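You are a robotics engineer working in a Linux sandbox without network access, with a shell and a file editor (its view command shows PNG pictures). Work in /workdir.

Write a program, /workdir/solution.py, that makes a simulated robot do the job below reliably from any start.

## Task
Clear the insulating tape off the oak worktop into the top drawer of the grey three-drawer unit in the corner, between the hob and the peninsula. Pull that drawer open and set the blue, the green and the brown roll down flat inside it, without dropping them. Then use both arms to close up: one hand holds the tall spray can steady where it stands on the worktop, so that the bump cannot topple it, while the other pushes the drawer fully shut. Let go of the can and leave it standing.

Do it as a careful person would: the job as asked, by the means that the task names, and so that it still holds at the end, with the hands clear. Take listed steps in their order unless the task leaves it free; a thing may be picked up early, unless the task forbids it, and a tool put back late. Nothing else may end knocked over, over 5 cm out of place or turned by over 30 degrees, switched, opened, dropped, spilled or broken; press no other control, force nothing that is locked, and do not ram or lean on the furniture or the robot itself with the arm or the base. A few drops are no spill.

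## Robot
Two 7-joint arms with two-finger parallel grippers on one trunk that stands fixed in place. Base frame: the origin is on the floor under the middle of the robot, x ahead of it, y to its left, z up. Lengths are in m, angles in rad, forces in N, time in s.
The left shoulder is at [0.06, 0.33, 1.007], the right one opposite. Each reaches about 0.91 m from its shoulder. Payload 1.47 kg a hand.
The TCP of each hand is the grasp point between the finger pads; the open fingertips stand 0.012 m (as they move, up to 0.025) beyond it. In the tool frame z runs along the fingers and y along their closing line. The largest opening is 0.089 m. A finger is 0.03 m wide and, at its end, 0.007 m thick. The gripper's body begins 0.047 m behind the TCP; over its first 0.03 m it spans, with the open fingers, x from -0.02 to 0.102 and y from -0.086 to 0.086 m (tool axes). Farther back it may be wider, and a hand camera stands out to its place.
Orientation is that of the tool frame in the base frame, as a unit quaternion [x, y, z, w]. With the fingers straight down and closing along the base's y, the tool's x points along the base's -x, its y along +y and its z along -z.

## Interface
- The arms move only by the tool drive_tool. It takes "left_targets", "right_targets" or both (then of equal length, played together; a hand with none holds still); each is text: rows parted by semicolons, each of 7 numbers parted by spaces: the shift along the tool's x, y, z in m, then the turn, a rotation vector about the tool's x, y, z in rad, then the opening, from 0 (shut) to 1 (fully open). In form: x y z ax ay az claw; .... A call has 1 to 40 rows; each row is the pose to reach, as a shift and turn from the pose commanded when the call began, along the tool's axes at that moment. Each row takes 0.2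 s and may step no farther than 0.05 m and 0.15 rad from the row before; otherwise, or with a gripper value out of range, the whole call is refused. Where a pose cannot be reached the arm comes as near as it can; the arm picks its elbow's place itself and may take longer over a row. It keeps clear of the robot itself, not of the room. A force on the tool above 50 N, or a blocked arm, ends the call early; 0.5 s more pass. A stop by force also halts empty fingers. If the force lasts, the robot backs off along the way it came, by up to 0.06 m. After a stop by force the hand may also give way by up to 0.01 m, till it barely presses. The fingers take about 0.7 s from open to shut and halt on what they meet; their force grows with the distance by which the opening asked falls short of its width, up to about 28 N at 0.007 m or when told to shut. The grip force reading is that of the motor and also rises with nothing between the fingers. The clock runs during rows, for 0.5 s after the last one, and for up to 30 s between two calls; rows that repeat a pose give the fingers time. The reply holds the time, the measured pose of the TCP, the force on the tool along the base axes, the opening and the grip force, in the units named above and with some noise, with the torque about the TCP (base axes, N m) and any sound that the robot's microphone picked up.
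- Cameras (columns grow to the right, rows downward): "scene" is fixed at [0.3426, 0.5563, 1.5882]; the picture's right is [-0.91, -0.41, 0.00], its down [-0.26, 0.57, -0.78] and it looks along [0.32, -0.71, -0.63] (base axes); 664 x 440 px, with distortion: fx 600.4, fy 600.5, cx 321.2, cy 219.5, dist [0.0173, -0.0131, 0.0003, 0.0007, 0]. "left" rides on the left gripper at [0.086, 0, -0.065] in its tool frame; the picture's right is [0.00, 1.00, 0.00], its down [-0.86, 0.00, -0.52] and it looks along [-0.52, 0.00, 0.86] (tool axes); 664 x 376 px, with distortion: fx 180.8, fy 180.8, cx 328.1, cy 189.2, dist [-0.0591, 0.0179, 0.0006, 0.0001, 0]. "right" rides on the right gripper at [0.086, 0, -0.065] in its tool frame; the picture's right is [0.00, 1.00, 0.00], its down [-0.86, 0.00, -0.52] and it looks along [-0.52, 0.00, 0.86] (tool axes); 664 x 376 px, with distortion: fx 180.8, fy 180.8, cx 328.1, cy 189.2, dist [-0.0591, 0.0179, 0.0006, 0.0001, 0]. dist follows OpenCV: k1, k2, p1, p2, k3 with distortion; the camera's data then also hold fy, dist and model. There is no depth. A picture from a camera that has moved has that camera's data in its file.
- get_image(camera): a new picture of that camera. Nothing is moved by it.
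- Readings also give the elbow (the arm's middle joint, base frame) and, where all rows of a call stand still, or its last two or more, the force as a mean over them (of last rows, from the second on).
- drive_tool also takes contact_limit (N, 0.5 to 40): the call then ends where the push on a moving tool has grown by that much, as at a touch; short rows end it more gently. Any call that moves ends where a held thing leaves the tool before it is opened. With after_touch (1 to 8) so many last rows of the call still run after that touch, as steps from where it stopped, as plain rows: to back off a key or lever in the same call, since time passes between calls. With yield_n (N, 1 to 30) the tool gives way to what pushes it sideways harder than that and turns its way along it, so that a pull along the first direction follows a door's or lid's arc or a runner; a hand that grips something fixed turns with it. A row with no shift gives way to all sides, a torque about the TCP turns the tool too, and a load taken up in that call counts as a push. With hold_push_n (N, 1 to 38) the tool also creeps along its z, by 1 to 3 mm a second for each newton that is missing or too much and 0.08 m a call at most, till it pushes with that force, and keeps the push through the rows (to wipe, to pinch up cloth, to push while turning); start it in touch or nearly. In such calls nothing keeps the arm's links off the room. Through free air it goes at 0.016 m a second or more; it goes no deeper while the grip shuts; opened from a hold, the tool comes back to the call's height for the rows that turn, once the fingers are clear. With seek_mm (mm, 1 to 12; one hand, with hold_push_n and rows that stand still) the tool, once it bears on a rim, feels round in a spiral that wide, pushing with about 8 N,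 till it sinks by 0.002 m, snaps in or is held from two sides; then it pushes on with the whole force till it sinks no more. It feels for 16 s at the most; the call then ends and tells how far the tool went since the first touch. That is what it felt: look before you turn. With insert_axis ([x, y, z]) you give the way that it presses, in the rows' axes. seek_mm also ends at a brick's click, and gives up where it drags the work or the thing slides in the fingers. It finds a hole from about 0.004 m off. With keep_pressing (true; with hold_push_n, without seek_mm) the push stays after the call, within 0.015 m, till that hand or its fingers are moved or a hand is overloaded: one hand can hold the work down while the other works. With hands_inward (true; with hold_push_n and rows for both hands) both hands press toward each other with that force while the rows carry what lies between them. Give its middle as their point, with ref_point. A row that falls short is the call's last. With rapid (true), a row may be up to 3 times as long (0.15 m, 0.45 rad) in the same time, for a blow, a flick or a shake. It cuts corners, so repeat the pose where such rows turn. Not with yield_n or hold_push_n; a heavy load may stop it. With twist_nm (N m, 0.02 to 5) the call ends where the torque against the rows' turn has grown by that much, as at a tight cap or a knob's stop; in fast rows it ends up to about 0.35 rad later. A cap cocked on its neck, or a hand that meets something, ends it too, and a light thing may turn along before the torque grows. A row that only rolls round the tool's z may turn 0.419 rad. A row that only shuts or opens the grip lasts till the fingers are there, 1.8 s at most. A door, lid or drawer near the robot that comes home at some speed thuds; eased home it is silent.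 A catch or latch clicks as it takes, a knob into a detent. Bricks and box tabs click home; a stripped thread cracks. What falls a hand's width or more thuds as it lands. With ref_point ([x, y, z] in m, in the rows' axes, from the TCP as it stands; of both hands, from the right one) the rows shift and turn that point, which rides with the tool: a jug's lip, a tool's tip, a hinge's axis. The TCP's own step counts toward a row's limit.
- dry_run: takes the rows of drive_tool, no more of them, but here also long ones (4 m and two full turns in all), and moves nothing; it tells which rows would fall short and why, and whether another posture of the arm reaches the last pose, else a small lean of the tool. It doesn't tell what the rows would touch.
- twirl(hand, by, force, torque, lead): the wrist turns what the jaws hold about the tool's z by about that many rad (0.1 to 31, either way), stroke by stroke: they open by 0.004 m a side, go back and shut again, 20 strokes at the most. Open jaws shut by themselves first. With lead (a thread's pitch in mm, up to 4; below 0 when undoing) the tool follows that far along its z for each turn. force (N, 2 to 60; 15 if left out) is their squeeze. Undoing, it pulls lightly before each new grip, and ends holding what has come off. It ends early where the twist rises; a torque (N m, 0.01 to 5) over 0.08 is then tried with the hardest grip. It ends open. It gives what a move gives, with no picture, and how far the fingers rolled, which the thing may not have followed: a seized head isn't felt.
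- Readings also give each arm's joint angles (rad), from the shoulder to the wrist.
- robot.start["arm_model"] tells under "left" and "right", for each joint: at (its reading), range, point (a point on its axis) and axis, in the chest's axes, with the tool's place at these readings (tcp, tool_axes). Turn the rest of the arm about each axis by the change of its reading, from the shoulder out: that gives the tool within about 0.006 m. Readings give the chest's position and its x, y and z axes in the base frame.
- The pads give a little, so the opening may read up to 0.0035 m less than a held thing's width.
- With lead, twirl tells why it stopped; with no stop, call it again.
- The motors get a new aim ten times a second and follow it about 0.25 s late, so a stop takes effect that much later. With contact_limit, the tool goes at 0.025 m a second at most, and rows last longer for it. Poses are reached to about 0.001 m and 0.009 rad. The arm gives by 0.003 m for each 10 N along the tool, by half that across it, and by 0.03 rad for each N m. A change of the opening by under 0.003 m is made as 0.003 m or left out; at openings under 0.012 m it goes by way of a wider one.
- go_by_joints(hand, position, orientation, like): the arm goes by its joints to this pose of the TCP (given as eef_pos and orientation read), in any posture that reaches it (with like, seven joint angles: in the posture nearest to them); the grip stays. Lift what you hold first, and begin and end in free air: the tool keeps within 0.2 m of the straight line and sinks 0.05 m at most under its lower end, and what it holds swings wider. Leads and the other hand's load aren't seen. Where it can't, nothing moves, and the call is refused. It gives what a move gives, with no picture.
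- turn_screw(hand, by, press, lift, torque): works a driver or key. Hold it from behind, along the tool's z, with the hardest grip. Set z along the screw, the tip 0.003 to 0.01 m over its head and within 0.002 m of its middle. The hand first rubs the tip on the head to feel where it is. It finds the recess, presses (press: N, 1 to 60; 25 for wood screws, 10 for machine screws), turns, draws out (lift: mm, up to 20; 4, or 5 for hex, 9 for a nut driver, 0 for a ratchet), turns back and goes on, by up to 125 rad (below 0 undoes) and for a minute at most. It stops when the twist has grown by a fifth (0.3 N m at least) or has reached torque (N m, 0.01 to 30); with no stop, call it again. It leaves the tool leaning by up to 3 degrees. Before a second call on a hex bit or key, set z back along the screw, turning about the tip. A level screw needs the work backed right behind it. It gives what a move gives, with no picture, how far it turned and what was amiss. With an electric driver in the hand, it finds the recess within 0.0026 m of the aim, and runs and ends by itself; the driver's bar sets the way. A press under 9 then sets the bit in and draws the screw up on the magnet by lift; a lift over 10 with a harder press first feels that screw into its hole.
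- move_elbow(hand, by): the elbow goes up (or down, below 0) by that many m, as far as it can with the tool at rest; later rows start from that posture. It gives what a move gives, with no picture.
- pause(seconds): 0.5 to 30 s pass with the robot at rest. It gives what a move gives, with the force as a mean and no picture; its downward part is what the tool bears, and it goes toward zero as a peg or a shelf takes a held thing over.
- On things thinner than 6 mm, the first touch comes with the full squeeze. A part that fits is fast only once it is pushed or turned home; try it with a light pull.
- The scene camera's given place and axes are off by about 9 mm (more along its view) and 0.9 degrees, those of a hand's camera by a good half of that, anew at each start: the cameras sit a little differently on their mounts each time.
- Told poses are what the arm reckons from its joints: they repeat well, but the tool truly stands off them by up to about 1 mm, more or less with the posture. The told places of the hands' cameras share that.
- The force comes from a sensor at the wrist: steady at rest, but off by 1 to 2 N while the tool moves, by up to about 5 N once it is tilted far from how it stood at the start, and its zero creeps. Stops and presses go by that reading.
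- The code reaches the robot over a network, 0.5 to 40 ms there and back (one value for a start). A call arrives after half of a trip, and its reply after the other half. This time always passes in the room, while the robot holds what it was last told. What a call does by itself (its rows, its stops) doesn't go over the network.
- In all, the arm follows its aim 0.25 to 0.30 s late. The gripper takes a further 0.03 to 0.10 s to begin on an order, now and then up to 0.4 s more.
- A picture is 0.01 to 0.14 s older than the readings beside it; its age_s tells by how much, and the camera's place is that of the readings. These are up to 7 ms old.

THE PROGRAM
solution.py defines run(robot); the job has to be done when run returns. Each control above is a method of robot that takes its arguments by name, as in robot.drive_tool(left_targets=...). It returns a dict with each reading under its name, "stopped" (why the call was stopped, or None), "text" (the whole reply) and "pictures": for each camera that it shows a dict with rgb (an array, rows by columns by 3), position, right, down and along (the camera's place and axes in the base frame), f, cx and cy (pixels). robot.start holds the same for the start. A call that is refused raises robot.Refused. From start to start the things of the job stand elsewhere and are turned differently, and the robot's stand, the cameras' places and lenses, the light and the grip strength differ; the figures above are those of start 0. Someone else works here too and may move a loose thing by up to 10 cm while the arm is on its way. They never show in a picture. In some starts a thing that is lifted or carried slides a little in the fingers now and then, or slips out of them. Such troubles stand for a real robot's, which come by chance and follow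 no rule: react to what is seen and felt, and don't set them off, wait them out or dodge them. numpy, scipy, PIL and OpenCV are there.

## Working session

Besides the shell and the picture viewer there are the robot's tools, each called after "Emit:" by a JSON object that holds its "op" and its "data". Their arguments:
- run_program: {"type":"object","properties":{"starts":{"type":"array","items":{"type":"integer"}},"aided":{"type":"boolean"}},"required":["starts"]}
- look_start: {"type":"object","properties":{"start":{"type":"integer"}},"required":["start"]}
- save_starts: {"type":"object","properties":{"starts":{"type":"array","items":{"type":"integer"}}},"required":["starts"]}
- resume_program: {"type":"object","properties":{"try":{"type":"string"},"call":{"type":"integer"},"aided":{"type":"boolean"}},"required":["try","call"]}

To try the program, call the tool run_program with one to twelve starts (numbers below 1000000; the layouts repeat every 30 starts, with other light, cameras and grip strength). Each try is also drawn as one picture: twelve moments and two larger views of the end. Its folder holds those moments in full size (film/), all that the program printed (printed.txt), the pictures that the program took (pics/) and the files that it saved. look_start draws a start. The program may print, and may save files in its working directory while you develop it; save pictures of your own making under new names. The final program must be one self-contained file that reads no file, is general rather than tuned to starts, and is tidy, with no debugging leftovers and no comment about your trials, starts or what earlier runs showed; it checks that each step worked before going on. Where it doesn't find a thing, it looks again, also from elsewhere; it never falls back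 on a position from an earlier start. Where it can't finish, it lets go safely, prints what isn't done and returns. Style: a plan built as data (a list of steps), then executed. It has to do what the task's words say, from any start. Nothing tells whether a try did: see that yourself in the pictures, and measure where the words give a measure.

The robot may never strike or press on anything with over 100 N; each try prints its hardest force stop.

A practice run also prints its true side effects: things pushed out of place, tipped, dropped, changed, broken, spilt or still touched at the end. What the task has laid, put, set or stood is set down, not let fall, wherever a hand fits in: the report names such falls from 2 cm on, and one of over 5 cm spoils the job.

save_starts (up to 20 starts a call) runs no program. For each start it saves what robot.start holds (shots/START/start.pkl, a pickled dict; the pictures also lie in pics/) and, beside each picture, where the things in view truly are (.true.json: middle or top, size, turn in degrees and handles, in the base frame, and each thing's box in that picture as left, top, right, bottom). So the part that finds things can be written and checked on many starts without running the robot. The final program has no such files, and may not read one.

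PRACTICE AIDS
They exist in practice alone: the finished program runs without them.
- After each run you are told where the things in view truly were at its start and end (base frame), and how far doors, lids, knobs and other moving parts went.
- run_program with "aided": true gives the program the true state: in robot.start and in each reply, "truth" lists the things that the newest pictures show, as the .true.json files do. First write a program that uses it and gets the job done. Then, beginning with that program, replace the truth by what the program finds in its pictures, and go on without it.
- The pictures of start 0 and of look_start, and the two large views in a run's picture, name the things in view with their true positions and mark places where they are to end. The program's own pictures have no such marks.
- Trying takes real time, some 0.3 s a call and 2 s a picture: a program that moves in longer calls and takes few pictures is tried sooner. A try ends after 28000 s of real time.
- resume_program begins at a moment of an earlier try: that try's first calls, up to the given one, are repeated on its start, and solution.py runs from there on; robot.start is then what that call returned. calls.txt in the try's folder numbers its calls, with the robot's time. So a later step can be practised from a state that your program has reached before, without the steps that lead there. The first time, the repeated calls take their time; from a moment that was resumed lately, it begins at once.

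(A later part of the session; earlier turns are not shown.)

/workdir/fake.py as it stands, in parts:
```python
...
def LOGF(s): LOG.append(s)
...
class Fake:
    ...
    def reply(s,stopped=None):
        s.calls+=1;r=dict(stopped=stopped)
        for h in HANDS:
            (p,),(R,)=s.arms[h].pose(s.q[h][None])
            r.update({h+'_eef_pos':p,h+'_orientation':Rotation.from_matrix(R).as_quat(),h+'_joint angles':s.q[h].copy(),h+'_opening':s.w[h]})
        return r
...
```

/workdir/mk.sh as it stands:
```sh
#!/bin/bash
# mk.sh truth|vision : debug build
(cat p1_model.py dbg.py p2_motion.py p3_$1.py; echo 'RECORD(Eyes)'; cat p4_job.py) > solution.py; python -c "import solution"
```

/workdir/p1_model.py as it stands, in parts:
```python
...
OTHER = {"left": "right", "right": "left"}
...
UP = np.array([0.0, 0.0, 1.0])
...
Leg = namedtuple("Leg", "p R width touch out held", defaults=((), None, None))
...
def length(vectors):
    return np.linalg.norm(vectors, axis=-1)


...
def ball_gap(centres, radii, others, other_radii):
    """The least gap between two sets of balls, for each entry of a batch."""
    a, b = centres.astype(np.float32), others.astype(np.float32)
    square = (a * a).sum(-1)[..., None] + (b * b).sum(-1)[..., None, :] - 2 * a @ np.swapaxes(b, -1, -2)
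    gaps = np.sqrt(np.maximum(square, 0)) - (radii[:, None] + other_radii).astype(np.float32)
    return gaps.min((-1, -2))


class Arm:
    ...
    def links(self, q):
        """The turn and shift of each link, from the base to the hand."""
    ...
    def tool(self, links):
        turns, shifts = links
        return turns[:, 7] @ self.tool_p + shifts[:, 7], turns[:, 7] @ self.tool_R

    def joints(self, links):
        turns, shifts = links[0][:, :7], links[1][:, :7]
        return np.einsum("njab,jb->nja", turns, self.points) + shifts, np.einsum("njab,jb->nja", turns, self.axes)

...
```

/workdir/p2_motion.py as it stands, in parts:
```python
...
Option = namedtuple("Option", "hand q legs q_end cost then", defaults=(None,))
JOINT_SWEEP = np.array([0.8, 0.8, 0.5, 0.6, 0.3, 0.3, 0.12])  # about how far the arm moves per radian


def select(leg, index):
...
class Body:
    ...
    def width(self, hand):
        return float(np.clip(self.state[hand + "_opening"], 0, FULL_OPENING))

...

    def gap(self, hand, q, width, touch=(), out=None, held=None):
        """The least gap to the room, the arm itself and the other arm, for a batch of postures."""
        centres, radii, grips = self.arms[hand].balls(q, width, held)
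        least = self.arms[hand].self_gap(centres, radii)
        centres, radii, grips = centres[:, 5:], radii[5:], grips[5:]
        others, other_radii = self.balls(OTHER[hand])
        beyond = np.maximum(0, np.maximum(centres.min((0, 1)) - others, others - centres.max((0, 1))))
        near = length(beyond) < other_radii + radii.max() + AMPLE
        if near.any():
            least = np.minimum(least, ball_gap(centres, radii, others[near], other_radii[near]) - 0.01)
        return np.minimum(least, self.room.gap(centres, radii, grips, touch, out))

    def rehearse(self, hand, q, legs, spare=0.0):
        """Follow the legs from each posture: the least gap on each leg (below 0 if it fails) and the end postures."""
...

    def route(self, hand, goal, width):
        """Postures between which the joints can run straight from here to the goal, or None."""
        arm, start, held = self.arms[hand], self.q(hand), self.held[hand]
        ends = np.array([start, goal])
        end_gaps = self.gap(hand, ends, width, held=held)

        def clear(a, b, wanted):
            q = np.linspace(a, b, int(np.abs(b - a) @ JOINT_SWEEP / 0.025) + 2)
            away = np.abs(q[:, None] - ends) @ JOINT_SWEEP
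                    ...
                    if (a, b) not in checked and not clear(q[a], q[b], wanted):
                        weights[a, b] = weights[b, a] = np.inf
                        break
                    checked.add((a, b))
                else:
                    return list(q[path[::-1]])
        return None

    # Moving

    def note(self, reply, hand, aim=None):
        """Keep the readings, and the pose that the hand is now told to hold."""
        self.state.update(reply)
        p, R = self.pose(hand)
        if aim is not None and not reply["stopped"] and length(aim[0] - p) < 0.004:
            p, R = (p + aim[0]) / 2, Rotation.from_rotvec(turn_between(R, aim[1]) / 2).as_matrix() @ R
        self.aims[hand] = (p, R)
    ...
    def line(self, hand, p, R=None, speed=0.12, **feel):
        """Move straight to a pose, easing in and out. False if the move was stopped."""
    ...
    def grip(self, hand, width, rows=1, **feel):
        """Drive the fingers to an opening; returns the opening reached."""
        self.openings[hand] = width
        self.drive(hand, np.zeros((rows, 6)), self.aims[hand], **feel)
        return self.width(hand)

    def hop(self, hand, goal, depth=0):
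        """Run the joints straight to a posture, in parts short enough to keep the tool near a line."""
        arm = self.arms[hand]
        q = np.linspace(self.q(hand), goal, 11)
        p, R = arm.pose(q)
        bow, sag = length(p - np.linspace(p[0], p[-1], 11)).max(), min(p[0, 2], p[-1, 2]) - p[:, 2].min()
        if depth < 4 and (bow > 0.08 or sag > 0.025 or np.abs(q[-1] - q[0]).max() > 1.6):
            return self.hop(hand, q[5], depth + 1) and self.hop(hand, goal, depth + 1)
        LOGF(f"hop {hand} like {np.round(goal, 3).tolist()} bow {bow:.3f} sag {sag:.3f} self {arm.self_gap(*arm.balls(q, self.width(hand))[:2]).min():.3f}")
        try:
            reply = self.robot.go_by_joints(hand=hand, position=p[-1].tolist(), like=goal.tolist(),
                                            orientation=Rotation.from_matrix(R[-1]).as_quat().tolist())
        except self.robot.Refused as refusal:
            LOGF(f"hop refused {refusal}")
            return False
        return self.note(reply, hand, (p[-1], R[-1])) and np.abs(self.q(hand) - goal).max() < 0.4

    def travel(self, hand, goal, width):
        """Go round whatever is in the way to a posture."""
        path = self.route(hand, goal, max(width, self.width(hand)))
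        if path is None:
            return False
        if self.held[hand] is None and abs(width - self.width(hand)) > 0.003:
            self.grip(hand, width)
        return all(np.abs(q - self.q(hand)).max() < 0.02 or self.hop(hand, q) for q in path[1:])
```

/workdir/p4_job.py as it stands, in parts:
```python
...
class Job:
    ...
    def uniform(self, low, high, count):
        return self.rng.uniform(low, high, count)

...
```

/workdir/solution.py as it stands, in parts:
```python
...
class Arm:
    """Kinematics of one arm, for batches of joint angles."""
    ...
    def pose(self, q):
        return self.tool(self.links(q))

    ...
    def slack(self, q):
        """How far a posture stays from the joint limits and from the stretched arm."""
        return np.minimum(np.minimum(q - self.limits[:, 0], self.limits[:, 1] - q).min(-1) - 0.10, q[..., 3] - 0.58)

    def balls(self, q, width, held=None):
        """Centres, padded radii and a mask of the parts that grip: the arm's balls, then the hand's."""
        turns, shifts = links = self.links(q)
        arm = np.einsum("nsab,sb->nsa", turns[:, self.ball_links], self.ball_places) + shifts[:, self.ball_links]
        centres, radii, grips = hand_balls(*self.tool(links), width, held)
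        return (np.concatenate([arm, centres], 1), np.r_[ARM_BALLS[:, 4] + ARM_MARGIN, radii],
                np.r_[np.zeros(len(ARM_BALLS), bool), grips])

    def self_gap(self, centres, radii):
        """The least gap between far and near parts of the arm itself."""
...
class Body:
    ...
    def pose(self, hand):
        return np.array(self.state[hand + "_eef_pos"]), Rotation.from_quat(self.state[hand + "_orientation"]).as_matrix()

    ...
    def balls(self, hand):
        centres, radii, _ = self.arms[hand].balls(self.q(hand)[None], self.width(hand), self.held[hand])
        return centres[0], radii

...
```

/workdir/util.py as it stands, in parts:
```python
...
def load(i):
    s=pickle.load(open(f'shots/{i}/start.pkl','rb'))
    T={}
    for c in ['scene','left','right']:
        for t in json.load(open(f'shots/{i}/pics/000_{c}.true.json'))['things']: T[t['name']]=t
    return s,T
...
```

```bash
cd /workdir; cat > hops2.py <<'EOF'
import pickle,numpy as np,re,glob
import solution as S
R=[]
for f in glob.glob('runs/012_*/hops.pkl'):
    out,st=pickle.load(open(f,'rb'))
    for o in out:
        arm=S.Arm(st,o['hand']);q=np.linspace(o['q0'],o['goal'],21);p,_=arm.pose(q)
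        c,r,_=arm.balls(q,0.0889)
        o['self']=arm.self_gap(c,r).min();o['path']=np.linalg.norm(np.diff(p,axis=0),axis=1).sum();o['dq']=np.abs(o['goal']-o['q0']).max()
        o['dev']=np.abs(o['got']-o['goal']).max();o['dur']=o['t1']-o['t0'];o['slack']=arm.slack(q).min();o['z']=p[:,2].min()
        R.append(o)
print(len(R));print(R[0]['text'][:500])
import collections
print(collections.Counter(re.sub(r'[-\d.]+','#',o['text'].split('\n')[0])[:200] for o in R))
for o in R:
    o['res']=o['dur']-(0.75+max(1.15*o['dq'],0))
print(np.percentile([o['res'] for o in R],[5,25,50,75,90,95,99]),np.percentile([o['dev'] for o in R],[50,75,90,95,99]))
for o in R:
    if o['res']>0.7 or o['dev']>0.15 or 'REFUSED' in o['text']:
        print(o['hand'][0],*(f"{k}={o[k]:.2f}" for k in('dur','res','dq','dev','path','self','slack','z')),np.round(o['q0'],2),np.round(o['goal'],2),np.round(o['got']-o['goal'],2) if o['dev']>0.15 else '',o['text'][:60] if 'REF' in o['text'] else '')
EOF
python hops2.py
```

```text
240
time: 1.9
left_eef_pos: [0.2903, 0.7717, 1.3709]
left_orientation: [-0.11, 0.815, 0.069, 0.565]
left_contact_force: [-1.2, 1.1, -3.5]
left_wrist_torque: [0.06, -0.55, -0.17]
left_opening: 0.0889
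left_grip_force: 0.0
left_joint angles: [-1.506, -0.223, -0.003, 1.625, 1.152, 1.34, 1.859]
left_elbow: [0.0591, 0.316, 1.3042]
right_eef_pos: [0.3169, 0.0443, 1.1516]
right_orientation: [-0.001, 1.0, 0.0, 0.0]
right_contact_force: [-0.2, 0.4, -0.1]
right_wrist_torque: [-0.05, -0.04, -0.01]
right_opening
Counter({'time: #': 237, 'REFUSED it found no way there; nothing moved': 3})
[-6.93253004e-02  1.61785668e-03  6.97405838e-02  7.70261757e-01
  8.28615321e-01  8.64667963e-01  2.73724245e+01] [0.03549239 0.0641244  0.10937551 0.16938275 1.06627118]
l dur=2.20 res=0.78 dq=0.58 dev=0.02 path=0.23 self=0.07 slack=0.70 z=1.23 [-1.6  -0.18  0.27  1.83  1.11  2.04  2.06] [-1.69 -0.32 -0.15  1.76  0.65  2.31  1.48]  
l dur=1.70 res=0.08 dq=0.76 dev=0.17 path=0.08 self=0.04 slack=0.41 z=1.25 [-1.57 -0.28  0.06  1.71  0.88  2.04  1.73] [-2.06  0.04  0.63  1.35  0.81  2.59  0.97] [ 0.16 -0.01 -0.17  0.    0.    0.   -0.01] 
l dur=2.20 res=0.75 dq=0.61 dev=0.08 path=0.17 self=0.04 slack=0.41 z=1.20 [-1.89  0.04  0.46  1.35  0.81  2.6   0.96] [-1.86  0.01  0.54  1.33  0.21  2.02  0.91]  
l dur=1.60 res=0.10 dq=0.65 dev=0.44 path=0.08 self=0.03 slack=0.23 z=1.13 [-1.33  0.26 -0.46  1.5   0.7   2.37  0.62] [-1.21  0.57 -0.55  1.62  1.35  2.78  0.72] [ 0.28  0.17 -0.44 -0.02  0.17  0.22 -0.07] 
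r dur=24.80 res=23.31 dq=0.65 dev=0.01 path=0.18 self=0.16 slack=0.13 z=1.15 [ 0.89 -0.04  0.08  1.56  0.    1.63 -2.18] [ 0.75 -0.21  0.08  1.8  -0.48  1.05 -2.82]  
r dur=2.30 res=0.82 dq=0.64 dev=0.05 path=0.30 self=0.13 slack=0.38 z=1.12 [ 0.65 -0.12  0.03  1.73 -0.26  1.42 -2.57] [ 0.4  -0.02 -0.24  1.64 -0.39  1.98 -1.94]  
r dur=2.20 res=0.84 dq=0.53 dev=0.01 path=0.18 self=0.07 slack=0.50 z=1.32 [ 0.39 -0.67 -0.36  1.34 -0.2   2.5  -0.75] [ 0.65 -0.46 -0.25  1.3  -0.03  2.31 -1.28]  
r dur=1.90 res=0.78 dq=0.32 dev=0.02 path=0.02 self=0.07 slack=0.70 z=1.33 [ 0.65 -0.46 -0.25  1.3  -0.03  2.31 -1.28] [ 0.73 -0.57 -0.31  1.34 -0.01  2.15 -0.96]  
r dur=2.10 res=0.87 dq=0.41 dev=0.00 path=0.20 self=0.11 slack=0.77 z=1.28 [ 0.72 -0.56 -0.31  1.35 -0.    2.15 -0.97] [ 0.65 -0.46  0.02  1.62  0.09  1.73 -1.37]  
r dur=3.10 res=0.72 dq=1.42 dev=0.05 path=0.27 self=0.07 slack=0.57 z=1.27 [ 0.65 -0.46  0.02  1.62  0.09  1.74 -1.37] [ 0.78 -0.24 -0.3   1.34 -0.61  2.43  0.05]  
r dur=2.30 res=0.83 dq=0.63 dev=0.04 path=0.34 self=0.12 slack=0.03 z=1.36 [-0.47  0.07 -0.19  0.79  0.02  1.98 -0.13] [-0.32  0.34 -0.    0.61  0.65  1.45  0.18]  
r dur=1.50 res=-0.21 dq=0.83 dev=1.03 path=0.23 self=0.17 slack=0.01 z=1.30 [-0.34  0.36  0.04  0.59  0.63  1.46  0.18] [-0.44  0.62  0.54  0.91  0.55  0.63  0.53] [ 0.5   0.01 -1.03 -0.06  0.77  0.25 -0.19] 
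r dur=2.10 res=0.88 dq=0.41 dev=0.12 path=0.07 self=0.18 slack=0.02 z=1.30 [ 0.07  0.62 -0.49  0.84  1.32  0.88  0.33] [-0.22  0.76 -0.15  0.6   1.44  1.29  0.37]  
r dur=2.20 res=0.76 dq=0.60 dev=0.06 path=0.19 self=0.19 slack=0.21 z=1.23 [-0.49  0.78 -0.4   0.88  1.7   0.24  0.49] [-0.29  0.71 -0.67  0.79  2.3   0.38  0.43]  
r dur=2.20 res=0.81 dq=0.56 dev=0.10 path=0.08 self=0.19 slack=0.21 z=1.38 [-0.31  0.7  -0.6   0.79  2.28  0.37  0.4 ] [-0.49  0.57 -0.46  0.98  2.54  0.76  0.96]  
r dur=1.90 res=0.89 dq=0.23 dev=0.06 path=0.23 self=0.19 slack=0.22 z=1.25 [-0.55  0.56 -0.35  0.98  2.5   0.74  0.92] [-0.35  0.75 -0.39  1.09  2.73  0.87  0.88]  
r dur=2.50 res=0.94 dq=0.70 dev=0.01 path=0.09 self=0.19 slack=0.17 z=1.20 [-0.39  0.74 -0.33  1.08  2.7   0.86  0.86] [-0.6   0.91 -0.1   0.75  2.    0.58  0.8 ]  
r dur=2.30 res=0.82 dq=0.64 dev=0.06 path=0.25 self=0.19 slack=0.14 z=1.20 [-0.6   0.91 -0.09  0.75  2.    0.57  0.79] [-0.58  0.91  0.22  0.72  2.35  1.12  1.43]  
r dur=2.10 res=0.81 dq=0.47 dev=0.04 path=0.06 self=0.19 slack=0.14 z=1.35 [-0.61  0.91  0.28  0.72  2.31  1.11  1.41] [-0.52  0.77  0.23  0.84  2.41  1.    0.94]  
r dur=31.50 res=29.97 dq=0.68 dev=0.02 path=0.46 self=0.19 slack=0.44 z=1.07 [-0.64  0.56  0.5   1.02  2.33  0.89  0.92] [-0.09  0.7   0.14  1.26  1.85  0.54  1.59]  
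r dur=2.00 res=0.79 dq=0.40 dev=0.04 path=0.19 self=0.19 slack=0.71 z=1.01 [-0.59  0.52  0.48  1.55  1.15  0.93  2.24] [-0.63  0.26  0.29  1.82  0.75  0.71  2.03]  
r dur=2.30 res=0.79 dq=0.66 dev=0.00 path=0.11 self=0.18 slack=0.97 z=1.23 [-0.51 -0.25 -0.8   2.09  1.61  1.37  0.12] [-0.42 -0.29 -0.72  1.98  1.07  0.71 -0.16]  
r dur=2.20 res=0.77 dq=0.59 dev=0.06 path=0.25 self=0.18 slack=1.08 z=1.18 [-0.42 -0.29 -0.72  1.98  1.07  0.71 -0.17] [-0.62 -0.02 -0.34  1.81  1.11  1.3  -0.64]  
r dur=2.10 res=0.81 dq=0.47 dev=0.11 path=0.23 self=0.19 slack=0.38 z=1.18 [-0.4  -0.   -0.51  1.74  2.11  0.58 -0.95] [-0.38 -0.12 -0.65  1.95  2.58  0.15 -1.27]  
r dur=2.40 res=0.77 dq=0.77 dev=0.03 path=0.30 self=0.18 slack=0.40 z=1.18 [-0.5  -0.11 -0.54  1.95  2.55  0.16 -1.23] [-0.85 -0.49 -0.14  2.21  2.34  0.93 -1.01]  
r dur=2.40 res=0.84 dq=0.70 dev=0.06 path=0.21 self=0.18 slack=0.62 z=1.20 [-0.82 -0.49 -0.16  2.21  2.34  0.92 -1.02] [-1.01 -0.33  0.03  2.31  2.33  0.66 -1.72]  
r dur=2.90 res=1.70 dq=0.39 dev=1.77 path=0.20 self=0.16 slack=0.51 z=1.29 [-1.34 -0.19  0.44  2.16  2.3   1.34 -1.07] [-1.29 -0.01  0.06  2.22  2.45  1.73 -0.76] [ 1.77 -0.63 -1.53 -0.06 -0.37 -0.45 -0.31] 
r dur=2.40 res=0.78 dq=0.76 dev=0.02 path=0.42 self=0.17 slack=0.43 z=1.16 [ 0.79 -0.51 -1.54  2.02  1.99  1.52  0.01] [ 0.56 -0.86 -1.61  2.05  2.52  0.76 -0.32]  
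r dur=2.10 res=0.88 dq=0.41 dev=0.03 path=0.09 self=0.15 slack=0.68 z=1.09 [ 0.8  -0.52 -0.75  2.38  1.91  0.04 -1.43] [ 0.68 -0.63 -0.42  2.32  2.01 -0.37 -1.19]  
r dur=2.00 res=0.82 dq=0.37 dev=0.08 path=0.22 self=0.16 slack=0.67 z=1.16 [ 0.7  -0.64 -0.43  2.33  1.98 -0.38 -1.16] [ 0.87 -0.65 -0.32  2.39  1.79 -0.01 -1.21]  
r dur=1.90 res=0.82 dq=0.28 dev=0.06 path=0.21 self=0.06 slack=0.30 z=1.02 [ 0.51 -0.89 -0.13  2.68  1.3  -0.26 -0.5 ] [ 0.43 -0.61 -0.3   2.76  1.42 -0.31 -0.38]  
r dur=2.40 res=0.78 dq=0.75 dev=0.00 path=0.34 self=0.07 slack=0.29 z=1.08 [ 0.29 -0.66 -0.09  2.76  1.5  -0.6  -0.01] [ 0.56 -0.32 -0.    2.29  1.23 -0.31  0.75]  
r dur=2.60 res=0.85 dq=0.87 dev=0.04 path=0.22 self=0.16 slack=0.77 z=1.20 [ 0.56 -0.32  0.    2.29  1.23 -0.31  0.75] [ 0.25 -0.33 -0.12  2.06  0.37 -0.06  0.59]  
r dur=31.50 res=30.24 dq=0.45 dev=0.01 path=0.10 self=0.15 slack=0.76 z=1.37 [ 0.44 -0.51  0.1   2.3   0.78 -0.45  0.3 ] [ 0.5  -0.74  0.09  2.28  0.95 -0.    0.72]  
r dur=2.40 res=0.82 dq=0.73 dev=0.06 path=0.30 self=0.17 slack=0.51 z=1.28 [ 0.66 -0.34 -0.37  1.96  1.71 -0.15  0.41] [ 0.91 -0.13 -0.4   1.88  2.44  0.46  0.47]  
r dur=2.10 res=0.85 dq=0.44 dev=0.32 path=0.26 self=0.18 slack=0.19 z=1.05 [ 0.86 -0.13 -0.35  1.88  2.44  0.46  0.48] [ 1.09  0.03 -0.63  1.99  2.76  0.02  0.24] [-0.32 -0.    0.31 -0.01  0.05 -0.01 -0.06] 
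r dur=2.20 res=0.79 dq=0.57 dev=0.02 path=0.33 self=0.17 slack=0.14 z=1.05 [ 0.77  0.03 -0.32  1.98  2.81  0.02  0.18] [ 1.1   0.15 -0.06  1.71  2.24 -0.11  0.4 ]  
r dur=1.20 res=0.00 dq=0.39 dev=0.21 path=0.17 self=0.17 slack=0.55 z=1.14 [ 1.11  0.15 -0.08  1.71  2.26 -0.12  0.38] [ 1.23  0.01 -0.37  1.69  2.41  0.27  0.21] [-0.21 -0.    0.21  0.   -0.01 -0.    0.01] 
r dur=2.00 res=0.82 dq=0.37 dev=0.08 path=0.14 self=0.19 slack=0.18 z=1.25 [ 1.02  0.   -0.16  1.69  2.4   0.27  0.22] [ 1.18  0.14 -0.12  1.57  2.77  0.16  0.58]  
r dur=2.00 res=0.95 dq=0.26 dev=0.08 path=0.26 self=0.18 slack=0.15 z=1.10 [ 1.1   0.14 -0.04  1.57  2.8   0.16  0.54] [ 0.87  0.12 -0.1   1.83  2.7   0.08  0.37]  
r dur=2.40 res=0.83 dq=0.72 dev=0.01 path=0.41 self=0.18 slack=0.26 z=1.10 [ 0.95  0.12 -0.18  1.83  2.7   0.09  0.38] [ 0.83 -0.22  0.    1.8   2.12  0.81 -0.34]  
r dur=2.20 res=0.83 dq=0.54 dev=0.01 path=0.13 self=0.19 slack=0.82 z=1.36 [ 0.82 -0.22  0.01  1.8   2.13  0.8  -0.34] [ 0.48 -0.26  0.17  1.86  1.59  0.66 -0.72]  
r dur=1.30 res=0.01 dq=0.47 dev=0.16 path=0.21 self=0.18 slack=0.88 z=1.12 [ 0.61 -0.21 -0.26  2.17  1.73  1.24 -1.45] [ 0.65  0.03 -0.45  1.94  1.26  0.92 -1.61] [-0.15  0.    0.16 -0.   -0.    0.   -0.  ] 
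r dur=1.90 res=0.85 dq=0.26 dev=0.01 path=0.04 self=0.18 slack=0.80 z=1.42 [ 0.11  0.11 -0.66  1.6   2.14  1.34 -2.  ] [-0.01  0.13 -0.43  1.52  2.15  1.07 -1.87]  
r dur=2.40 res=0.79 dq=0.75 dev=0.11 path=0.52 self=0.19 slack=0.69 z=1.13 [ 0.01  0.14 -0.17  1.82  1.36  1.16 -2.26] [-0.19 -0.09 -0.58  1.66  1.    0.79 -1.52]  
r dur=2.90 res=0.83 dq=1.15 dev=0.06 path=0.30 self=0.16 slack=0.43 z=1.15 [-0.3  -0.08 -0.48  1.66  1.02  0.79 -1.52] [ 0.04 -0.27 -0.73  2.18  1.47 -0.36 -2.53]  
l dur=1.80 res=0.84 dq=0.18 dev=0.00 path=0.13 self=0.13 slack=0.46 z=1.22 [ 0.85 -0.21 -0.2   1.53 -0.04  1.81 -2.5 ] [ 0.73 -0.33 -0.16  1.42 -0.22  1.92 -2.42]  
l dur=2.20 res=0.82 dq=0.55 dev=0.03 path=0.29 self=0.06 slack=0.53 z=1.17 [ 0.73 -0.34 -0.16  1.43 -0.22  1.92 -2.42] [ 1.02 -0.13  0.22  1.67 -0.08  2.47 -2.36]  
r dur=31.10 res=29.98 dq=0.32 dev=0.04 path=0.08 self=0.14 slack=0.57 z=1.17 [ 1.2  -0.64 -0.45  1.86 -0.27  1.86 -2.39] [ 1.3  -0.56 -0.45  1.92 -0.32  1.65 -2.07]  
r dur=2.20 res=0.84 dq=0.53 dev=0.02 path=0.40 self=0.16 slack=1.01 z=0.98 [ 0.36  0.16 -0.24  1.59  1.42  1.63 -1.57] [ 0.64  0.23  0.19  1.88  0.89  1.2  -1.4 ]  
r dur=2.40 res=0.73 dq=0.80 dev=0.12 path=0.27 self=0.19 slack=1.10 z=0.98 [ 0.65  0.24  0.17  1.88  0.89  1.21 -1.4 ] [ 0.46  0.08  0.24  1.96  1.15  0.41 -1.51]  
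r dur=2.10 res=0.78 dq=0.50 dev=0.04 path=0.24 self=0.08 slack=0.38 z=1.30 [ 0.7  -0.34 -0.16  2.25  0.31 -0.79 -0.15] [ 0.98 -0.05 -0.21  2.36  0.02 -1.17 -0.65]  
r dur=2.60 res=0.76 dq=0.95 dev=0.02 path=0.39 self=0.03 slack=0.15 z=1.04 [ 0.91 -0.28 -0.08  2.91  0.98 -0.99 -1.22] [ 0.46 -0.15 -0.4   2.33  1.93 -1.19 -0.48]  
r dur=2.40 res=0.76 dq=0.77 dev=0.01 path=0.18 self=0.05 slack=0.11 z=1.28 [ 0.21 -0.41 -0.61  1.77  1.33 -1.44 -0.52] [-0.13 -0.41 -0.31  1.8   2.1  -1.12 -0.28]  
r dur=2.00 res=0.83 dq=0.37 dev=0.17 path=0.20 self=0.12 slack=0.75 z=1.32 [-0.01 -0.06 -0.75  1.49  1.77 -0.44  0.27] [ 0.03 -0.02 -0.98  1.72  1.54 -0.8   0.07] [-0.17  0.    0.17  0.01 -0.    0.    0.01] 
r dur=1.70 res=-0.03 dq=0.85 dev=0.17 path=0.21 self=0.09 slack=0.43 z=1.17 [-0.14 -0.02 -0.81  1.72  1.53 -0.8   0.08] [ 0.09 -0.07 -0.91  1.65  2.38 -1.13  0.3 ] [-0.17  0.01  0.16  0.    0.01  0.01 -0.  ] 
r dur=1.90 res=0.74 dq=0.36 dev=0.06 path=0.10 self=0.05 slack=0.08 z=1.07 [ 0.22  0.2  -0.71  1.69  2.54 -1.12 -0.25] [ 0.32  0.32 -0.84  1.75  2.49 -1.48  0.1 ]  
l dur=1.90 res=0.79 dq=0.31 dev=0.01 path=0.30 self=0.17 slack=0.80 z=0.87 [ 1.    0.11 -0.08  2.26 -0.27  1.44 -0.83] [ 1.26 -0.11  0.22  1.99 -0.17  1.45 -1.15]  
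l dur=2.90 res=0.77 dq=1.20 dev=0.00 path=0.25 self=0.05 slack=0.64 z=0.92 [ 1.08  0.08  0.13  2.17 -0.12  1.76 -1.  ] [ 0.81 -0.24  0.65  2.41 -0.78  2.36 -2.21]  
l dur=0.00 res=-2.00 dq=1.09 dev=1.09 path=0.22 self=0.05 slack=0.39 z=1.02 [ 0.7  -0.16  0.55  2.36 -0.43  2.09 -1.86] [ 1.27 -0.16 -0.12  2.67 -1.52  2.37 -2.37] [-0.57  0.    0.68 -0.32  1.09 -0.29  0.51] REFUSED it found no way there; nothing moved
l dur=0.00 res=-1.69 dq=0.82 dev=0.82 path=0.32 self=0.05 slack=0.22 z=1.18 [ 0.44 -0.58  0.22  2.6  -1.21  2.44 -2.44] [ 0.71 -0.22  0.36  2.84 -2.02  2.16 -2.31] [-0.27 -0.35 -0.14 -0.24  0.82  0.29 -0.13] REFUSED it found no way there; nothing moved
l dur=2.20 res=0.83 dq=0.53 dev=0.02 path=0.27 self=0.03 slack=0.06 z=1.14 [ 0.28 -0.49 -0.09  2.7  -1.1   2.44 -2.89] [ 0.33 -0.3   0.11  2.56 -1.64  1.98 -2.57]  
l dur=2.10 res=0.79 dq=0.49 dev=0.01 path=0.14 self=0.06 slack=0.16 z=1.00 [ 0.47 -0.31  0.04  2.71 -1.32  2.22 -2.26] [ 0.3  -0.15  0.15  2.9  -1.49  1.81 -1.78]  
l dur=1.80 res=0.73 dq=0.28 dev=0.03 path=0.14 self=0.14 slack=0.50 z=1.11 [ 0.42 -0.13  0.53  2.56 -1.8   1.72 -1.94] [ 0.7  -0.19  0.46  2.44 -1.88  1.73 -1.99]  
l dur=2.00 res=0.81 dq=0.38 dev=0.10 path=0.19 self=0.13 slack=0.49 z=1.02 [ 0.67 -0.19  0.49  2.44 -1.87  1.73 -1.99] [ 0.58 -0.07  0.6   2.57 -1.93  1.35 -2.11]  
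l dur=2.00 res=0.81 dq=0.38 dev=0.00 path=0.15 self=0.07 slack=0.23 z=1.12 [ 0.49 -0.3   0.57  2.83 -2.36  1.61 -1.56] [ 0.53  0.08  0.3   2.45 -2.23  1.78 -1.59]  
l dur=2.40 res=0.83 dq=0.72 dev=0.00 path=0.17 self=0.12 slack=0.37 z=1.05 [ 0.53  0.08  0.3   2.45 -2.23  1.78 -1.59] [ 0.48 -0.28  0.2   2.69 -1.82  1.35 -0.87]  
l dur=2.10 res=0.77 dq=0.50 dev=0.03 path=0.10 self=0.12 slack=0.37 z=1.05 [ 0.48 -0.27  0.2   2.69 -1.82  1.35 -0.88] [ 0.55 -0.38  0.25  2.65 -1.79  1.54 -0.37]  
l dur=2.20 res=0.82 dq=0.55 dev=0.06 path=0.29 self=0.11 slack=0.39 z=0.94 [ 0.52 -0.39  0.27  2.65 -1.79  1.53 -0.37] [ 0.65 -0.11  0.52  2.67 -1.66  1.18 -0.92]  
l dur=2.40 res=0.73 dq=0.80 dev=0.04 path=0.23 self=0.11 slack=0.39 z=0.82 [ 0.71 -0.12  0.46  2.67 -1.66  1.18 -0.92] [ 0.48  0.19  0.18  2.42 -0.96  1.19 -1.72]  
r dur=2.00 res=0.86 dq=0.34 dev=0.05 path=0.33 self=0.13 slack=0.41 z=1.11 [ 0.28 -0.16 -0.22  1.76  2.49 -0.53 -0.45] [ 0.62 -0.11  0.1   1.88  2.54 -0.76 -0.26]  
r dur=2.30 res=0.80 dq=0.65 dev=0.04 path=0.18 self=0.13 slack=0.30 z=1.11 [ 0.57 -0.11  0.14  1.87  2.56 -0.76 -0.27] [ 0.92 -0.11 -0.06  1.59  2.65 -0.68  0.38]  
r dur=1.90 res=0.79 dq=0.32 dev=0.04 path=0.18 self=0.06 slack=0.21 z=1.06 [ 0.75 -0.07  0.3   1.82  2.2  -1.35 -0.02] [ 0.52 -0.04  0.16  2.1   2.18 -1.03 -0.06]  
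r dur=2.00 res=0.78 dq=0.41 dev=0.01 path=0.14 self=0.08 slack=0.24 z=1.21 [ 0.07 -0.05 -0.29  1.51  2.55 -1.18  1.86] [ 0.31 -0.2  -0.35  1.39  2.72 -1.02  1.45]  
r dur=1.90 res=0.76 dq=0.34 dev=0.04 path=0.17 self=0.10 slack=0.54 z=1.14 [ 0.19 -0.33 -0.55  2.15  1.55 -0.68  1.64] [ 0.19 -0.19 -0.75  2.09  1.82 -1.02  1.3 ]  
l dur=2.30 res=0.71 dq=0.73 dev=0.09 path=0.22 self=0.10 slack=0.37 z=0.73 [ 0.26  0.31  0.2   2.57 -0.63  0.96 -1.96] [ 0.62 -0.07  0.29  2.69 -1.36  1.11 -1.77]  
l dur=2.00 res=0.79 dq=0.40 dev=0.03 path=0.06 self=0.10 slack=0.38 z=0.93 [ 0.78  0.01  0.61  2.24 -0.55  1.53 -2.18] [ 0.61 -0.16  0.71  2.37 -0.54  1.54 -2.57]  
l dur=1.40 res=0.01 dq=0.56 dev=0.28 path=0.15 self=0.16 slack=0.85 z=1.09 [ 0.45 -0.12  0.22  2.21 -1.19  1.65 -1.98] [ 0.72  0.02 -0.06  1.88 -1.36  1.5  -1.42] [-0.28  0.    0.28 -0.   -0.    0.01 -0.  ] 
l dur=0.00 res=-1.60 dq=0.74 dev=0.74 path=0.08 self=0.15 slack=0.11 z=1.36 [ 0.82 -0.47  0.28  2.25 -2.1   1.12 -0.92] [ 0.4  -0.07  0.57  2.12 -2.84  1.82 -0.85] [ 0.42 -0.4  -0.29  0.13  0.74 -0.7  -0.07] REFUSED it found no way there; nothing moved
l dur=1.60 res=0.17 dq=0.59 dev=0.17 path=0.25 self=0.19 slack=0.79 z=1.12 [ 0.86  0.07  0.07  1.93 -1.48  0.48 -2.17] [ 0.86  0.06 -0.23  1.71 -1.51  0.58 -1.58] [-0.16 -0.    0.17 -0.   -0.    0.01 -0.  ] 
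l dur=2.00 res=0.78 dq=0.41 dev=0.01 path=0.48 self=0.13 slack=0.13 z=0.96 [ 0.66  0.01 -0.63  1.88 -2.42 -0.52 -2.82] [ 1.01  0.21 -0.24  2.04 -2.01 -0.66 -2.61]  
l dur=1.90 res=0.89 dq=0.23 dev=0.02 path=0.07 self=0.13 slack=0.34 z=0.91 [ 1.01  0.21 -0.25  2.04 -2.   -0.66 -2.61] [ 0.82  0.27 -0.02  2.12 -2.02 -0.67 -2.58]  
l dur=1.80 res=0.78 dq=0.24 dev=0.07 path=0.16 self=0.13 slack=0.38 z=0.84 [ 0.8   0.27  0.    2.12 -2.02 -0.66 -2.57] [ 0.8   0.27 -0.23  2.22 -2.13 -0.5  -2.35]  
r dur=2.10 res=0.40 dq=0.83 dev=1.13 path=0.18 self=0.14 slack=0.97 z=1.34 [ 0.22 -0.09 -1.49  1.66 -0.36  0.24  0.55] [ 0.22 -0.15 -1.16  1.95  0.13 -0.59  0.62] [ 0.17  0.5  -0.7  -0.06 -0.64 -0.09  1.13] 
r dur=2.20 res=0.80 dq=0.56 dev=0.02 path=0.24 self=0.08 slack=0.33 z=1.16 [ 0.62  0.19 -1.68  2.1  -0.92 -1.23  1.58] [ 1.    0.21 -1.77  2.07 -1.48 -1.08  1.09]  
r dur=2.20 res=0.76 dq=0.60 dev=0.08 path=0.14 self=0.17 slack=0.46 z=1.03 [ 0.9   0.64 -1.02  1.74 -2.11  0.5   2.49] [ 0.81  0.62 -1.3   1.81 -1.7  -0.11  2.43]  
r dur=1.90 res=0.77 dq=0.33 dev=0.03 path=0.09 self=0.18 slack=0.73 z=1.07 [ 0.52  0.19 -1.57  2.03 -2.22  0.09  1.52] [ 0.34  0.25 -1.28  1.95 -1.89  0.08  1.3 ]  
r dur=2.60 res=0.84 dq=0.88 dev=0.02 path=0.46 self=0.18 slack=0.37 z=1.08 [ 0.32  0.23 -1.25  1.96 -1.89  0.1   1.29] [ 0.02  0.19 -1.4   1.97 -2.58  0.98  1.94]  
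r dur=2.10 res=0.75 dq=0.52 dev=0.02 path=0.29 self=0.18 slack=0.70 z=1.21 [ 0.46  0.13 -0.92  1.9  -1.59  1.36  2.25] [ 0.2  -0.14 -0.39  1.56 -1.57  1.11  1.96]  
r dur=2.60 res=0.75 dq=0.96 dev=0.04 path=0.22 self=0.19 slack=0.79 z=1.34 [ 0.22 -0.14 -0.41  1.56 -1.57  1.11  1.96] [-0.35  0.23 -0.43  1.37 -1.91  0.16  1.67]  
```

```bash
cd /workdir; sed -i '/^print(len(R))/,$d' hops2.py; cat >> hops2.py <<'EOF'
def feats(arm,q):
    L=arm.links(q);(p,_),(pts,ax)=arm.tool(L),arm.joints(L)
    J=np.concatenate([np.cross(ax,p[:,None]-pts),0.3*ax],-1)
    return np.linalg.svd(J,compute_uv=False)[:,-1]
F=[]
for f in glob.glob('runs/012_*/hops.pkl'):
    out,st=pickle.load(open(f,'rb'))
    for o in out:
        arm=S.Arm(st,o['hand']);oth=S.Arm(st,S.OTHER[o['hand']]);q=np.linspace(o['q0'],o['goal'],21)
        s=feats(arm,q);c,r,_=arm.balls(q,0.0889);c2,r2,_=oth.balls(o['other'][None],0.0889)
        sg=arm.self_gap(c,r);og=S.ball_gap(c[:,5:],r[5:],c2[0],r2)
        mast=(np.linalg.norm(np.maximum(0,np.maximum(np.array([-.14,-.04,0])-c[:,5:],c[:,5:]-np.array([-.06,.04,2]))),axis=-1)-r[5:]).min()
        F.append((np.abs(o['got']-o['goal']).max(),'REF' in o['text'],s[-1],s.min(),sg[-1],og.min(),mast,abs(o['goal'][1]),o['bow'],o['sag'],o['goal'][5]))
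F=np.array(F,float);np.set_printoptions(precision=3,suppress=True,linewidth=150)
print('dev ref sig_end sig_min self other mast |q2| bow sag q6')
print(np.percentile(F,[2,10,25,50,90],axis=0));print(F[(F[:,0]>0.35)])
EOF
python hops2.py
```

```text
dev ref sig_end sig_min self other mast |q2| bow sag q6
[[ 0.004  0.     0.014  0.007  0.041  0.081  0.08   0.007  0.002  0.    -1.36 ]
 [ 0.007  0.     0.037  0.017  0.064  0.14   0.148  0.04   0.005  0.    -1.065]
 [ 0.015  0.     0.051  0.041  0.091  0.197  0.191  0.122  0.008  0.    -0.374]
 [ 0.035  0.     0.087  0.074  0.15   0.307  0.197  0.212  0.015  0.     0.847]
 [ 0.109  0.     0.132  0.126  0.191  0.456  0.219  0.608  0.045  0.     2.162]]
[[ 0.444  0.     0.116  0.11   0.026  0.243  0.257  0.573  0.017  0.     2.781]
 [ 1.028  0.     0.052  0.021  0.195  0.454  0.233  0.617  0.018  0.     0.632]
 [ 1.767  0.     0.147  0.147  0.156  0.456  0.217  0.007  0.01   0.     1.729]
 [ 1.091  1.     0.112  0.112  0.07   0.14   0.133  0.161  0.037  0.     2.374]
 [ 0.818  1.     0.091  0.091  0.069  0.243  0.165  0.222  0.054  0.     2.155]
 [ 0.736  1.     0.123  0.123  0.149  0.123  0.126  0.066  0.018  0.     1.817]
 [ 1.131  0.     0.035  0.02   0.141  0.315  0.196  0.149  0.033  0.    -0.59 ]]
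```

```bash
cd /workdir; cp p2_motion.py old/p2_v3.py; python - <<'EOF'
s=open('p2_motion.py').read()
s=s.replace('''JOINT_SWEEP = np.array([0.8, 0.8, 0.5, 0.6, 0.3, 0.3, 0.12])  # about how far the arm moves per radian
''','''JOINT_SWEEP = np.array([0.8, 0.8, 0.5, 0.6, 0.3, 0.3, 0.12])  # about how far the arm moves per radian
FREE_AIR = 0.08  # the robot may choose a joint move's posture itself, so such moves keep this far from the room
''')
s=s.replace('''    def gap(self, hand, q, width, touch=(), out=None, held=None):''','''    def gap(self, hand, q, width, touch=(), out=None, held=None, pad=0.0):''')
s=s.replace("self.room.gap(centres, radii, grips, touch, out))\n\n    def rehearse","self.room.gap(centres, radii + pad, grips, touch, out))\n\n    def rehearse")
a=s.index("    def route(");b=s.index("    # Moving")
s=s[:a]+'''    def way_out(self, hand, q, width, count=120):
        """The posture in free air, or nearest to that, which a straight move of the tool leads to from q."""
        arm, held = self.arms[hand], self.held[hand]
        (p,), (R,) = arm.pose(q[None])
        away = self.rng.normal(0, 0.6, (count, 3)) + UP - self.rng.uniform(0, 1, (count, 1)) * R[:, 2]
        shift = away / length(away)[:, None] * self.rng.uniform(0.03, 0.25, (count, 1))
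        needed = min(0.008, self.gap(hand, q[None], width, held=held)[0] - 0.002)
        gaps, ends = self.rehearse(hand, np.tile(q, (count, 1)), [Leg(p + shift, R, width, held=held)], -needed)
        ends = np.r_[[q], ends[gaps[:, 0] >= 0]]
        crowding = np.maximum(0, 0.01 - self.gap(hand, ends, width, held=held, pad=FREE_AIR))
        return ends[np.argmin(10 * crowding + length(arm.pose(ends)[0] - p))]

    def route(self, hand, start, goal, width):
        """Postures between which the joints can run straight from the start to the goal, or None."""
        arm, held, ends = self.arms[hand], self.held[hand], np.array([start, goal])

        def clear(a, b, pad):
            q = np.linspace(a, b, int(np.abs(b - a) @ JOINT_SWEEP / 0.025) + 2)
            away = np.abs(q[:, None] - ends) @ JOINT_SWEEP
            needed = np.minimum(0.008, (end_gaps - 0.002 + 0.05 * away).min(1))
            return (self.gap(hand, q, width, held=held, pad=pad) >= needed).all()

        for pad, spread in ((FREE_AIR - 0.02, 0.4), (0.03, 0.6), (0.01, 0.5), (0.0, 1.0)):
            end_gaps = self.gap(hand, ends, width, held=held, pad=pad)
            shares = np.clip(self.rng.uniform(-0.3, 1.3, (400, 1)), 0, 1)
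            q = start + shares * (goal - start) + self.rng.normal(0, spread, (400, 7)) * self.rng.uniform(0.2, 1, (400, 1))
            q = np.r_[ends, q[(arm.slack(q) > 0) & (self.gap(hand, q, width, held=held, pad=pad) > 0.025)]]
            weights = length((q[:, None] - q) * np.maximum(JOINT_SWEEP, 0.3)) ** 1.1 + 0.15
            checked = set()
            for _ in range(250):
                before, path = dijkstra(weights, indices=0, return_predecessors=True)[1], [1]
                while before[path[-1]] >= 0:
                    path.append(before[path[-1]])
                if path[-1] != 0:
                    break
                for a, b in zip(path, path[1:]):
                    if (a, b) not in checked and not clear(q[a], q[b], pad):
                        weights[a, b] = weights[b, a] = np.inf
                        break
                    checked.add((a, b))
                else:
                    LOGF(f"route pad {pad} ends {end_gaps.round(3)} nodes {len(path)}")
                    return list(q[path[::-1]])
        return None

'''+s[b:]
a=s.index("    def travel(")
s=s[:a]+'''    def travel(self, hand, goal, width):
        """Go to a posture: straight out into free air, by the joints round whatever is in the way, and straight in."""
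        arm, widest = self.arms[hand], max(width, self.width(hand))
        path = self.route(hand, *(self.way_out(hand, q, widest) for q in (self.q(hand), goal)), widest)
        if path is None:
            return False
        if self.held[hand] is None and abs(width - self.width(hand)) > 0.003:
            self.grip(hand, width)

        def slide(q):
            (p,), (R,) = arm.pose(q[None])
            return length(p - self.pose(hand)[0]) < 0.01 or self.line(hand, p, R)
        return (slide(path[0]) and all(np.abs(q - self.q(hand)).max() < 0.02 or self.hop(hand, q) for q in path[1:])
                and slide(goal))

'''
s=s.replace('''        return self.note(reply, hand, (p[-1], R[-1])) and''','''        if np.abs(np.array(reply[hand + "_joint angles"]) - goal).max() > 0.3: LOGF("HOP DEVIATED")
        return self.note(reply, hand, (p[-1], R[-1])) and''')
open('p2_motion.py','w').write(s)
EOF
./mk.sh truth; cat ff.sh; sed -n 1,200p fake.py | cut -c1-190 | head -120
```

```text
#!/bin/bash
# ff.sh mode seed : all layouts on two processes
(python fake.py $1 $2 $(seq 0 2 29) > v/f1.txt 2>&1 & python fake.py $1 $2 $(seq 1 2 29) > v/f2.txt 2>&1; wait); cat v/f1.txt v/f2.txt | sed 's/ out 0.000//; s/can gap 0.0[01][0-9]  *//'
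"""Offline stand-in: kinematics + crude contacts. usage: fake.py mode seed layouts..."""
import sys,time,os,traceback
os.environ['OMP_NUM_THREADS']=os.environ['OPENBLAS_NUM_THREADS']='1'
from util import load,frame
LOG=[]
def LOGF(s): LOG.append(s)
def DBG(*a): pass
def DBGPIC(*a): pass
for f in ('p1_model.py','p2_motion.py','p3_truth.py','p4_job.py'): exec(compile(open(f).read(),f,'exec'))
class Fake:
    class Refused(Exception): pass
    def __init__(s,i,mode,seed):
        s.start,T=load(i);s.rng=np.random.default_rng(1000*seed+i);s.mode=mode
        O,n,l=frame(T);s.room=Room(O,np.arctan2(n[1],n[0]));s.arms={h:Arm(s.start,h) for h in HANDS}
        s.q={h:np.array(s.start[h+'_joint angles']) for h in HANDS};s.w={h:FULL_OPENING for h in HANDS}
        s.cmd={h:tuple(a[0] for a in s.arms[h].pose(s.q[h][None])) for h in HANDS}
        s.things={n:np.array(T[n+' insulating tape']['centre']) for n in ROLLS};s.things['can']=np.array(T['spray can']['centre'])
        s.tm=s.room.point(0.46,0.1,0.943);s.hold={h:None for h in HANDS};s.calls=0;s.notes=[]
        s.victim=s.rng.choice(list(ROLLS)+['can']) if 'm' in mode else None
        s.slip=s.rng.uniform(0.02,1.3) if 's' in mode else 9e9
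        s.start=dict(s.start,truth=s.truth());s.worst=(1,'')
    def truth(s):
        r=s.room
        t=[dict(name='upper corner drawer',axis=-r.inward,handles=[r.point(-r.out,0,KNOB_HEIGHT)]),dict(name='tape measure',centre=s.tm)]
        t+=[dict(name='spray can' if n=='can' else n+' insulating tape',centre=c.copy()) for n,c in s.things.items()]
        return t+[dict(name='roll of x',centre=r.point(a-r.out,b,0.74),size=[d]) for a,b,d in((0.137,-0.006,0.12),(0.134,0.156,0.108),(0.286,0.154,0.108))]
    def get_image(s,camera): return dict(truth=s.truth())
    def reply(s,stopped=None):
        s.calls+=1;r=dict(stopped=stopped)
        for h in HANDS:
            (p,),(R,)=s.arms[h].pose(s.q[h][None])
            r.update({h+'_eef_pos':p,h+'_orientation':Rotation.from_matrix(R).as_quat(),h+'_joint angles':s.q[h].copy(),h+'_opening':s.w[h]})
        return r
    def disturb(s,h,p):
        n=s.victim
        if n and length(s.things[n]-p)<0.09 and s.things[n][2]>0.9 and not s.hold[h]:
            s.victim=None;c,r,g=s.arms[h].balls(s.q[h][None],s.w[h])
            for _ in range(100):
                new=s.things[n]+s.rng.uniform(0.05,0.1)*level(np.array(s.rng.uniform(-np.pi,np.pi)));lo=s.room.local(new)
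                top=1.109 if n=='can' else 0.93
                free=(np.hypot(np.maximum(0,length(c[0,:,:2]-new[:2])-0.033),np.maximum(0,c[0,:,2]-top))-r).min()>0.005
                if free and lo[0]>0.045 and lo[1]<0.375 and all(length((new-o)[:2])>0.075 for k,o in list(s.things.items())+[(0,s.tm)] if k!=n) and min(length((new-s.arms[k].shoulder)[:2]) f
                    s.notes.append(f'moved {n} to {lo[:2].round(3)} reach {min(length((new-s.arms[k].shoulder)[:2]) for k in HANDS):.3f}');s.things[n]=new;break
    def audit(s,h):
        c,r,g=s.arms[h].balls(s.q[h][None],s.w[h]);c=c[0];can=s.things['can']
        r=r-np.r_[np.full(len(ARM_BALLS),ARM_MARGIN),np.where(g[len(ARM_BALLS):],FINGER_MARGIN,PALM_MARGIN)]
        d=np.hypot(np.maximum(0,length(c[:,:2]-can[:2])-0.033),np.maximum(0,np.maximum(c[:,2]-1.109,0.91-c[:,2])))-r
        if s.w[h]<0.07 and s.hold[h] and s.hold[h][0]=='can': d=d[~g]
        if d.min()<s.worst[0]: s.worst=(d.min(),[l for l in LOG if l.startswith('==')][-1][3:20]+f' {h} ball {d.argmin()} w {s.w[h]:.3f} '+sys._getframe(1).f_code.co_name)
    def go_by_joints(s,hand,position,like,orientation):
        for q in np.linspace(s.q[hand],like,12):
            s.q[hand]=q;s.disturb(hand,s.arms[hand].pose(q[None])[0][0]);s.audit(hand)
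        q=(q+s.rng.normal(0,0.025,7))[None];R=Rotation.from_quat(orientation).as_matrix()
        for _ in range(8): q,_=s.arms[hand].step(q,np.array(position),R,1e-5)
        s.q[hand]=q[0];s.cmd[hand]=(np.array(position),R)
        return s.reply()
    def move_drawer(s,out):
        for n,c in s.things.items():
            if c[2]<0.8 and not any(v and v[0]==n for v in s.hold.values()): s.things[n]=c-(out-s.room.out)*s.room.inward
        s.room.out=out
    def drive_tool(s,contact_limit=None,yield_n=None,**kw):
        (k,text),=kw.items();h=k.split('_')[0];rows=np.array([r.split() for r in text.split(';')],float);room=s.room
        d=np.diff(np.r_[np.zeros((1,6)),rows[:,:6]],axis=0)
        if len(rows)>40 or length(d[:,:3]).max()>0.05 or length(d[:,3:]).max()>0.15: raise s.Refused('rows')
        p0,R0=s.cmd[h];prev=np.zeros(6);arm=s.arms[h]
        for row in rows:
            for x in np.linspace(prev,row[:6],int(length((row[:6]-prev)[:3])/(0.001 if contact_limit else 0.006))+2)[1:]:
                p,R=p0+R0@x[:3],R0@Rotation.from_rotvec(x[3:]).as_matrix();q=s.q[h][None];was=s.cmd[h][0]
                for _ in range(3): q,miss=arm.step(q,p,R,1e-5)
                if miss[0]>0.003 or arm.slack(q)[0]<-0.13: s.notes.append('SHORT');return s.reply('short')
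                s.q[h]=q[0];s.cmd[h]=(p,R);s.disturb(h,p);s.audit(h);lo=room.local(p);tipz=lo[2]+fingertip(s.w[h])*R[2,2]
                if s.hold[h] and s.hold[h][0]=='knob': s.move_drawer(room.out-(p-was)@room.inward)
                elif s.hold[h] and s.hold[h][0] in ROLLS:
                    n=s.hold[h][0];c=s.things[n]=p+R@s.hold[h][1];floor=WORKTOP_TOP if room.local(c)[0]>0.006 and c[2]>0.88 else DRAWER_FLOOR
                    s.slip-=length(p-was)
                    if s.slip<0:
                        s.slip=9e9;s.hold[h]=None;s.w[h]=0.0;s.things[n]=np.r_[c[:2],floor+0.0095];s.notes.append(f'slip {n} {room.local(c).round(2)}');return s.reply('left')
                    if c[2]-0.0095<floor and p[2]<was[2] and contact_limit: return s.reply('touch')
                elif tipz<PANEL_TOP and abs(lo[1])<0.27:
                    if lo[0]<PANEL_FACE-room.out+0.011:
                        deep=lo[0]+tip_reach(s.w[h],R,room.inward)-(PANEL_FACE-room.out)
                        if deep>room.out: s.move_drawer(0.0);return s.reply('touch')
                        if deep>0: s.move_drawer(room.out-deep)
                    elif s.w[h]<0.01:
                        deep=PANEL_BACK-room.out-(lo[0]-tip_reach(0.0,R,-room.inward))
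                        if deep>0: s.move_drawer(room.out+deep)
            prev=row[:6]
        w=rows[-1,6]*FULL_OPENING;p,R=s.cmd[h]
        if w>s.w[h]+0.002:
            if s.hold[h] and s.hold[h][0] in ROLLS:
                c=s.things[s.hold[h][0]];floor=WORKTOP_TOP if c[2]>0.9 else DRAWER_FLOOR
                if c[2]-floor>0.02: s.notes.append('DROP')
                c[2]=floor+0.0095
            s.hold[h]=None
        if not s.hold[h]:
            if w<s.w[h]:
                for n,c,dia in [(n,c,0.066 if n=='can' else 0.062) for n,c in s.things.items()]+[('knob',room.point(-room.out,0,KNOB_HEIGHT),0.034)]:
                    if w<dia<s.w[h] and length((c-p)[:2])<0.03 and abs(c[2]-p[2])<(0.07 if n=='can' else 0.04): s.hold[h]=(n,(c-p)@R*(1,0,1));w=dia-0.0005
            s.w[h]=w
        return s.reply()
if __name__=='__main__':
    mode,seed=sys.argv[1],int(sys.argv[2]);real=print
    for i in map(int,sys.argv[3:]):
        LOG.clear();f=Fake(i,mode,seed);t=time.time();said=[];print=lambda *a:said.append(' '.join(map(str,a)))
        try: run(f)
        except Exception: said.append(traceback.format_exc()[-900:])
        print=real;open(f'v/fake_{i}.txt','w').write('\n'.join(LOG))
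        ev=[l.split()[0] for l in LOG if l.split()[0] in('missed','not','blocked','slipped')];tch=sum(l.startswith('touched') for l in LOG)
        print(i,' '.join(said).split('Not done')[0],f'{time.time()-t:.0f}s calls {f.calls} down {tch} in {sum(c[2]<0.8 for c in f.things.values())} out {f.room.out:.3f} can gap {f.worst[0]:.
```

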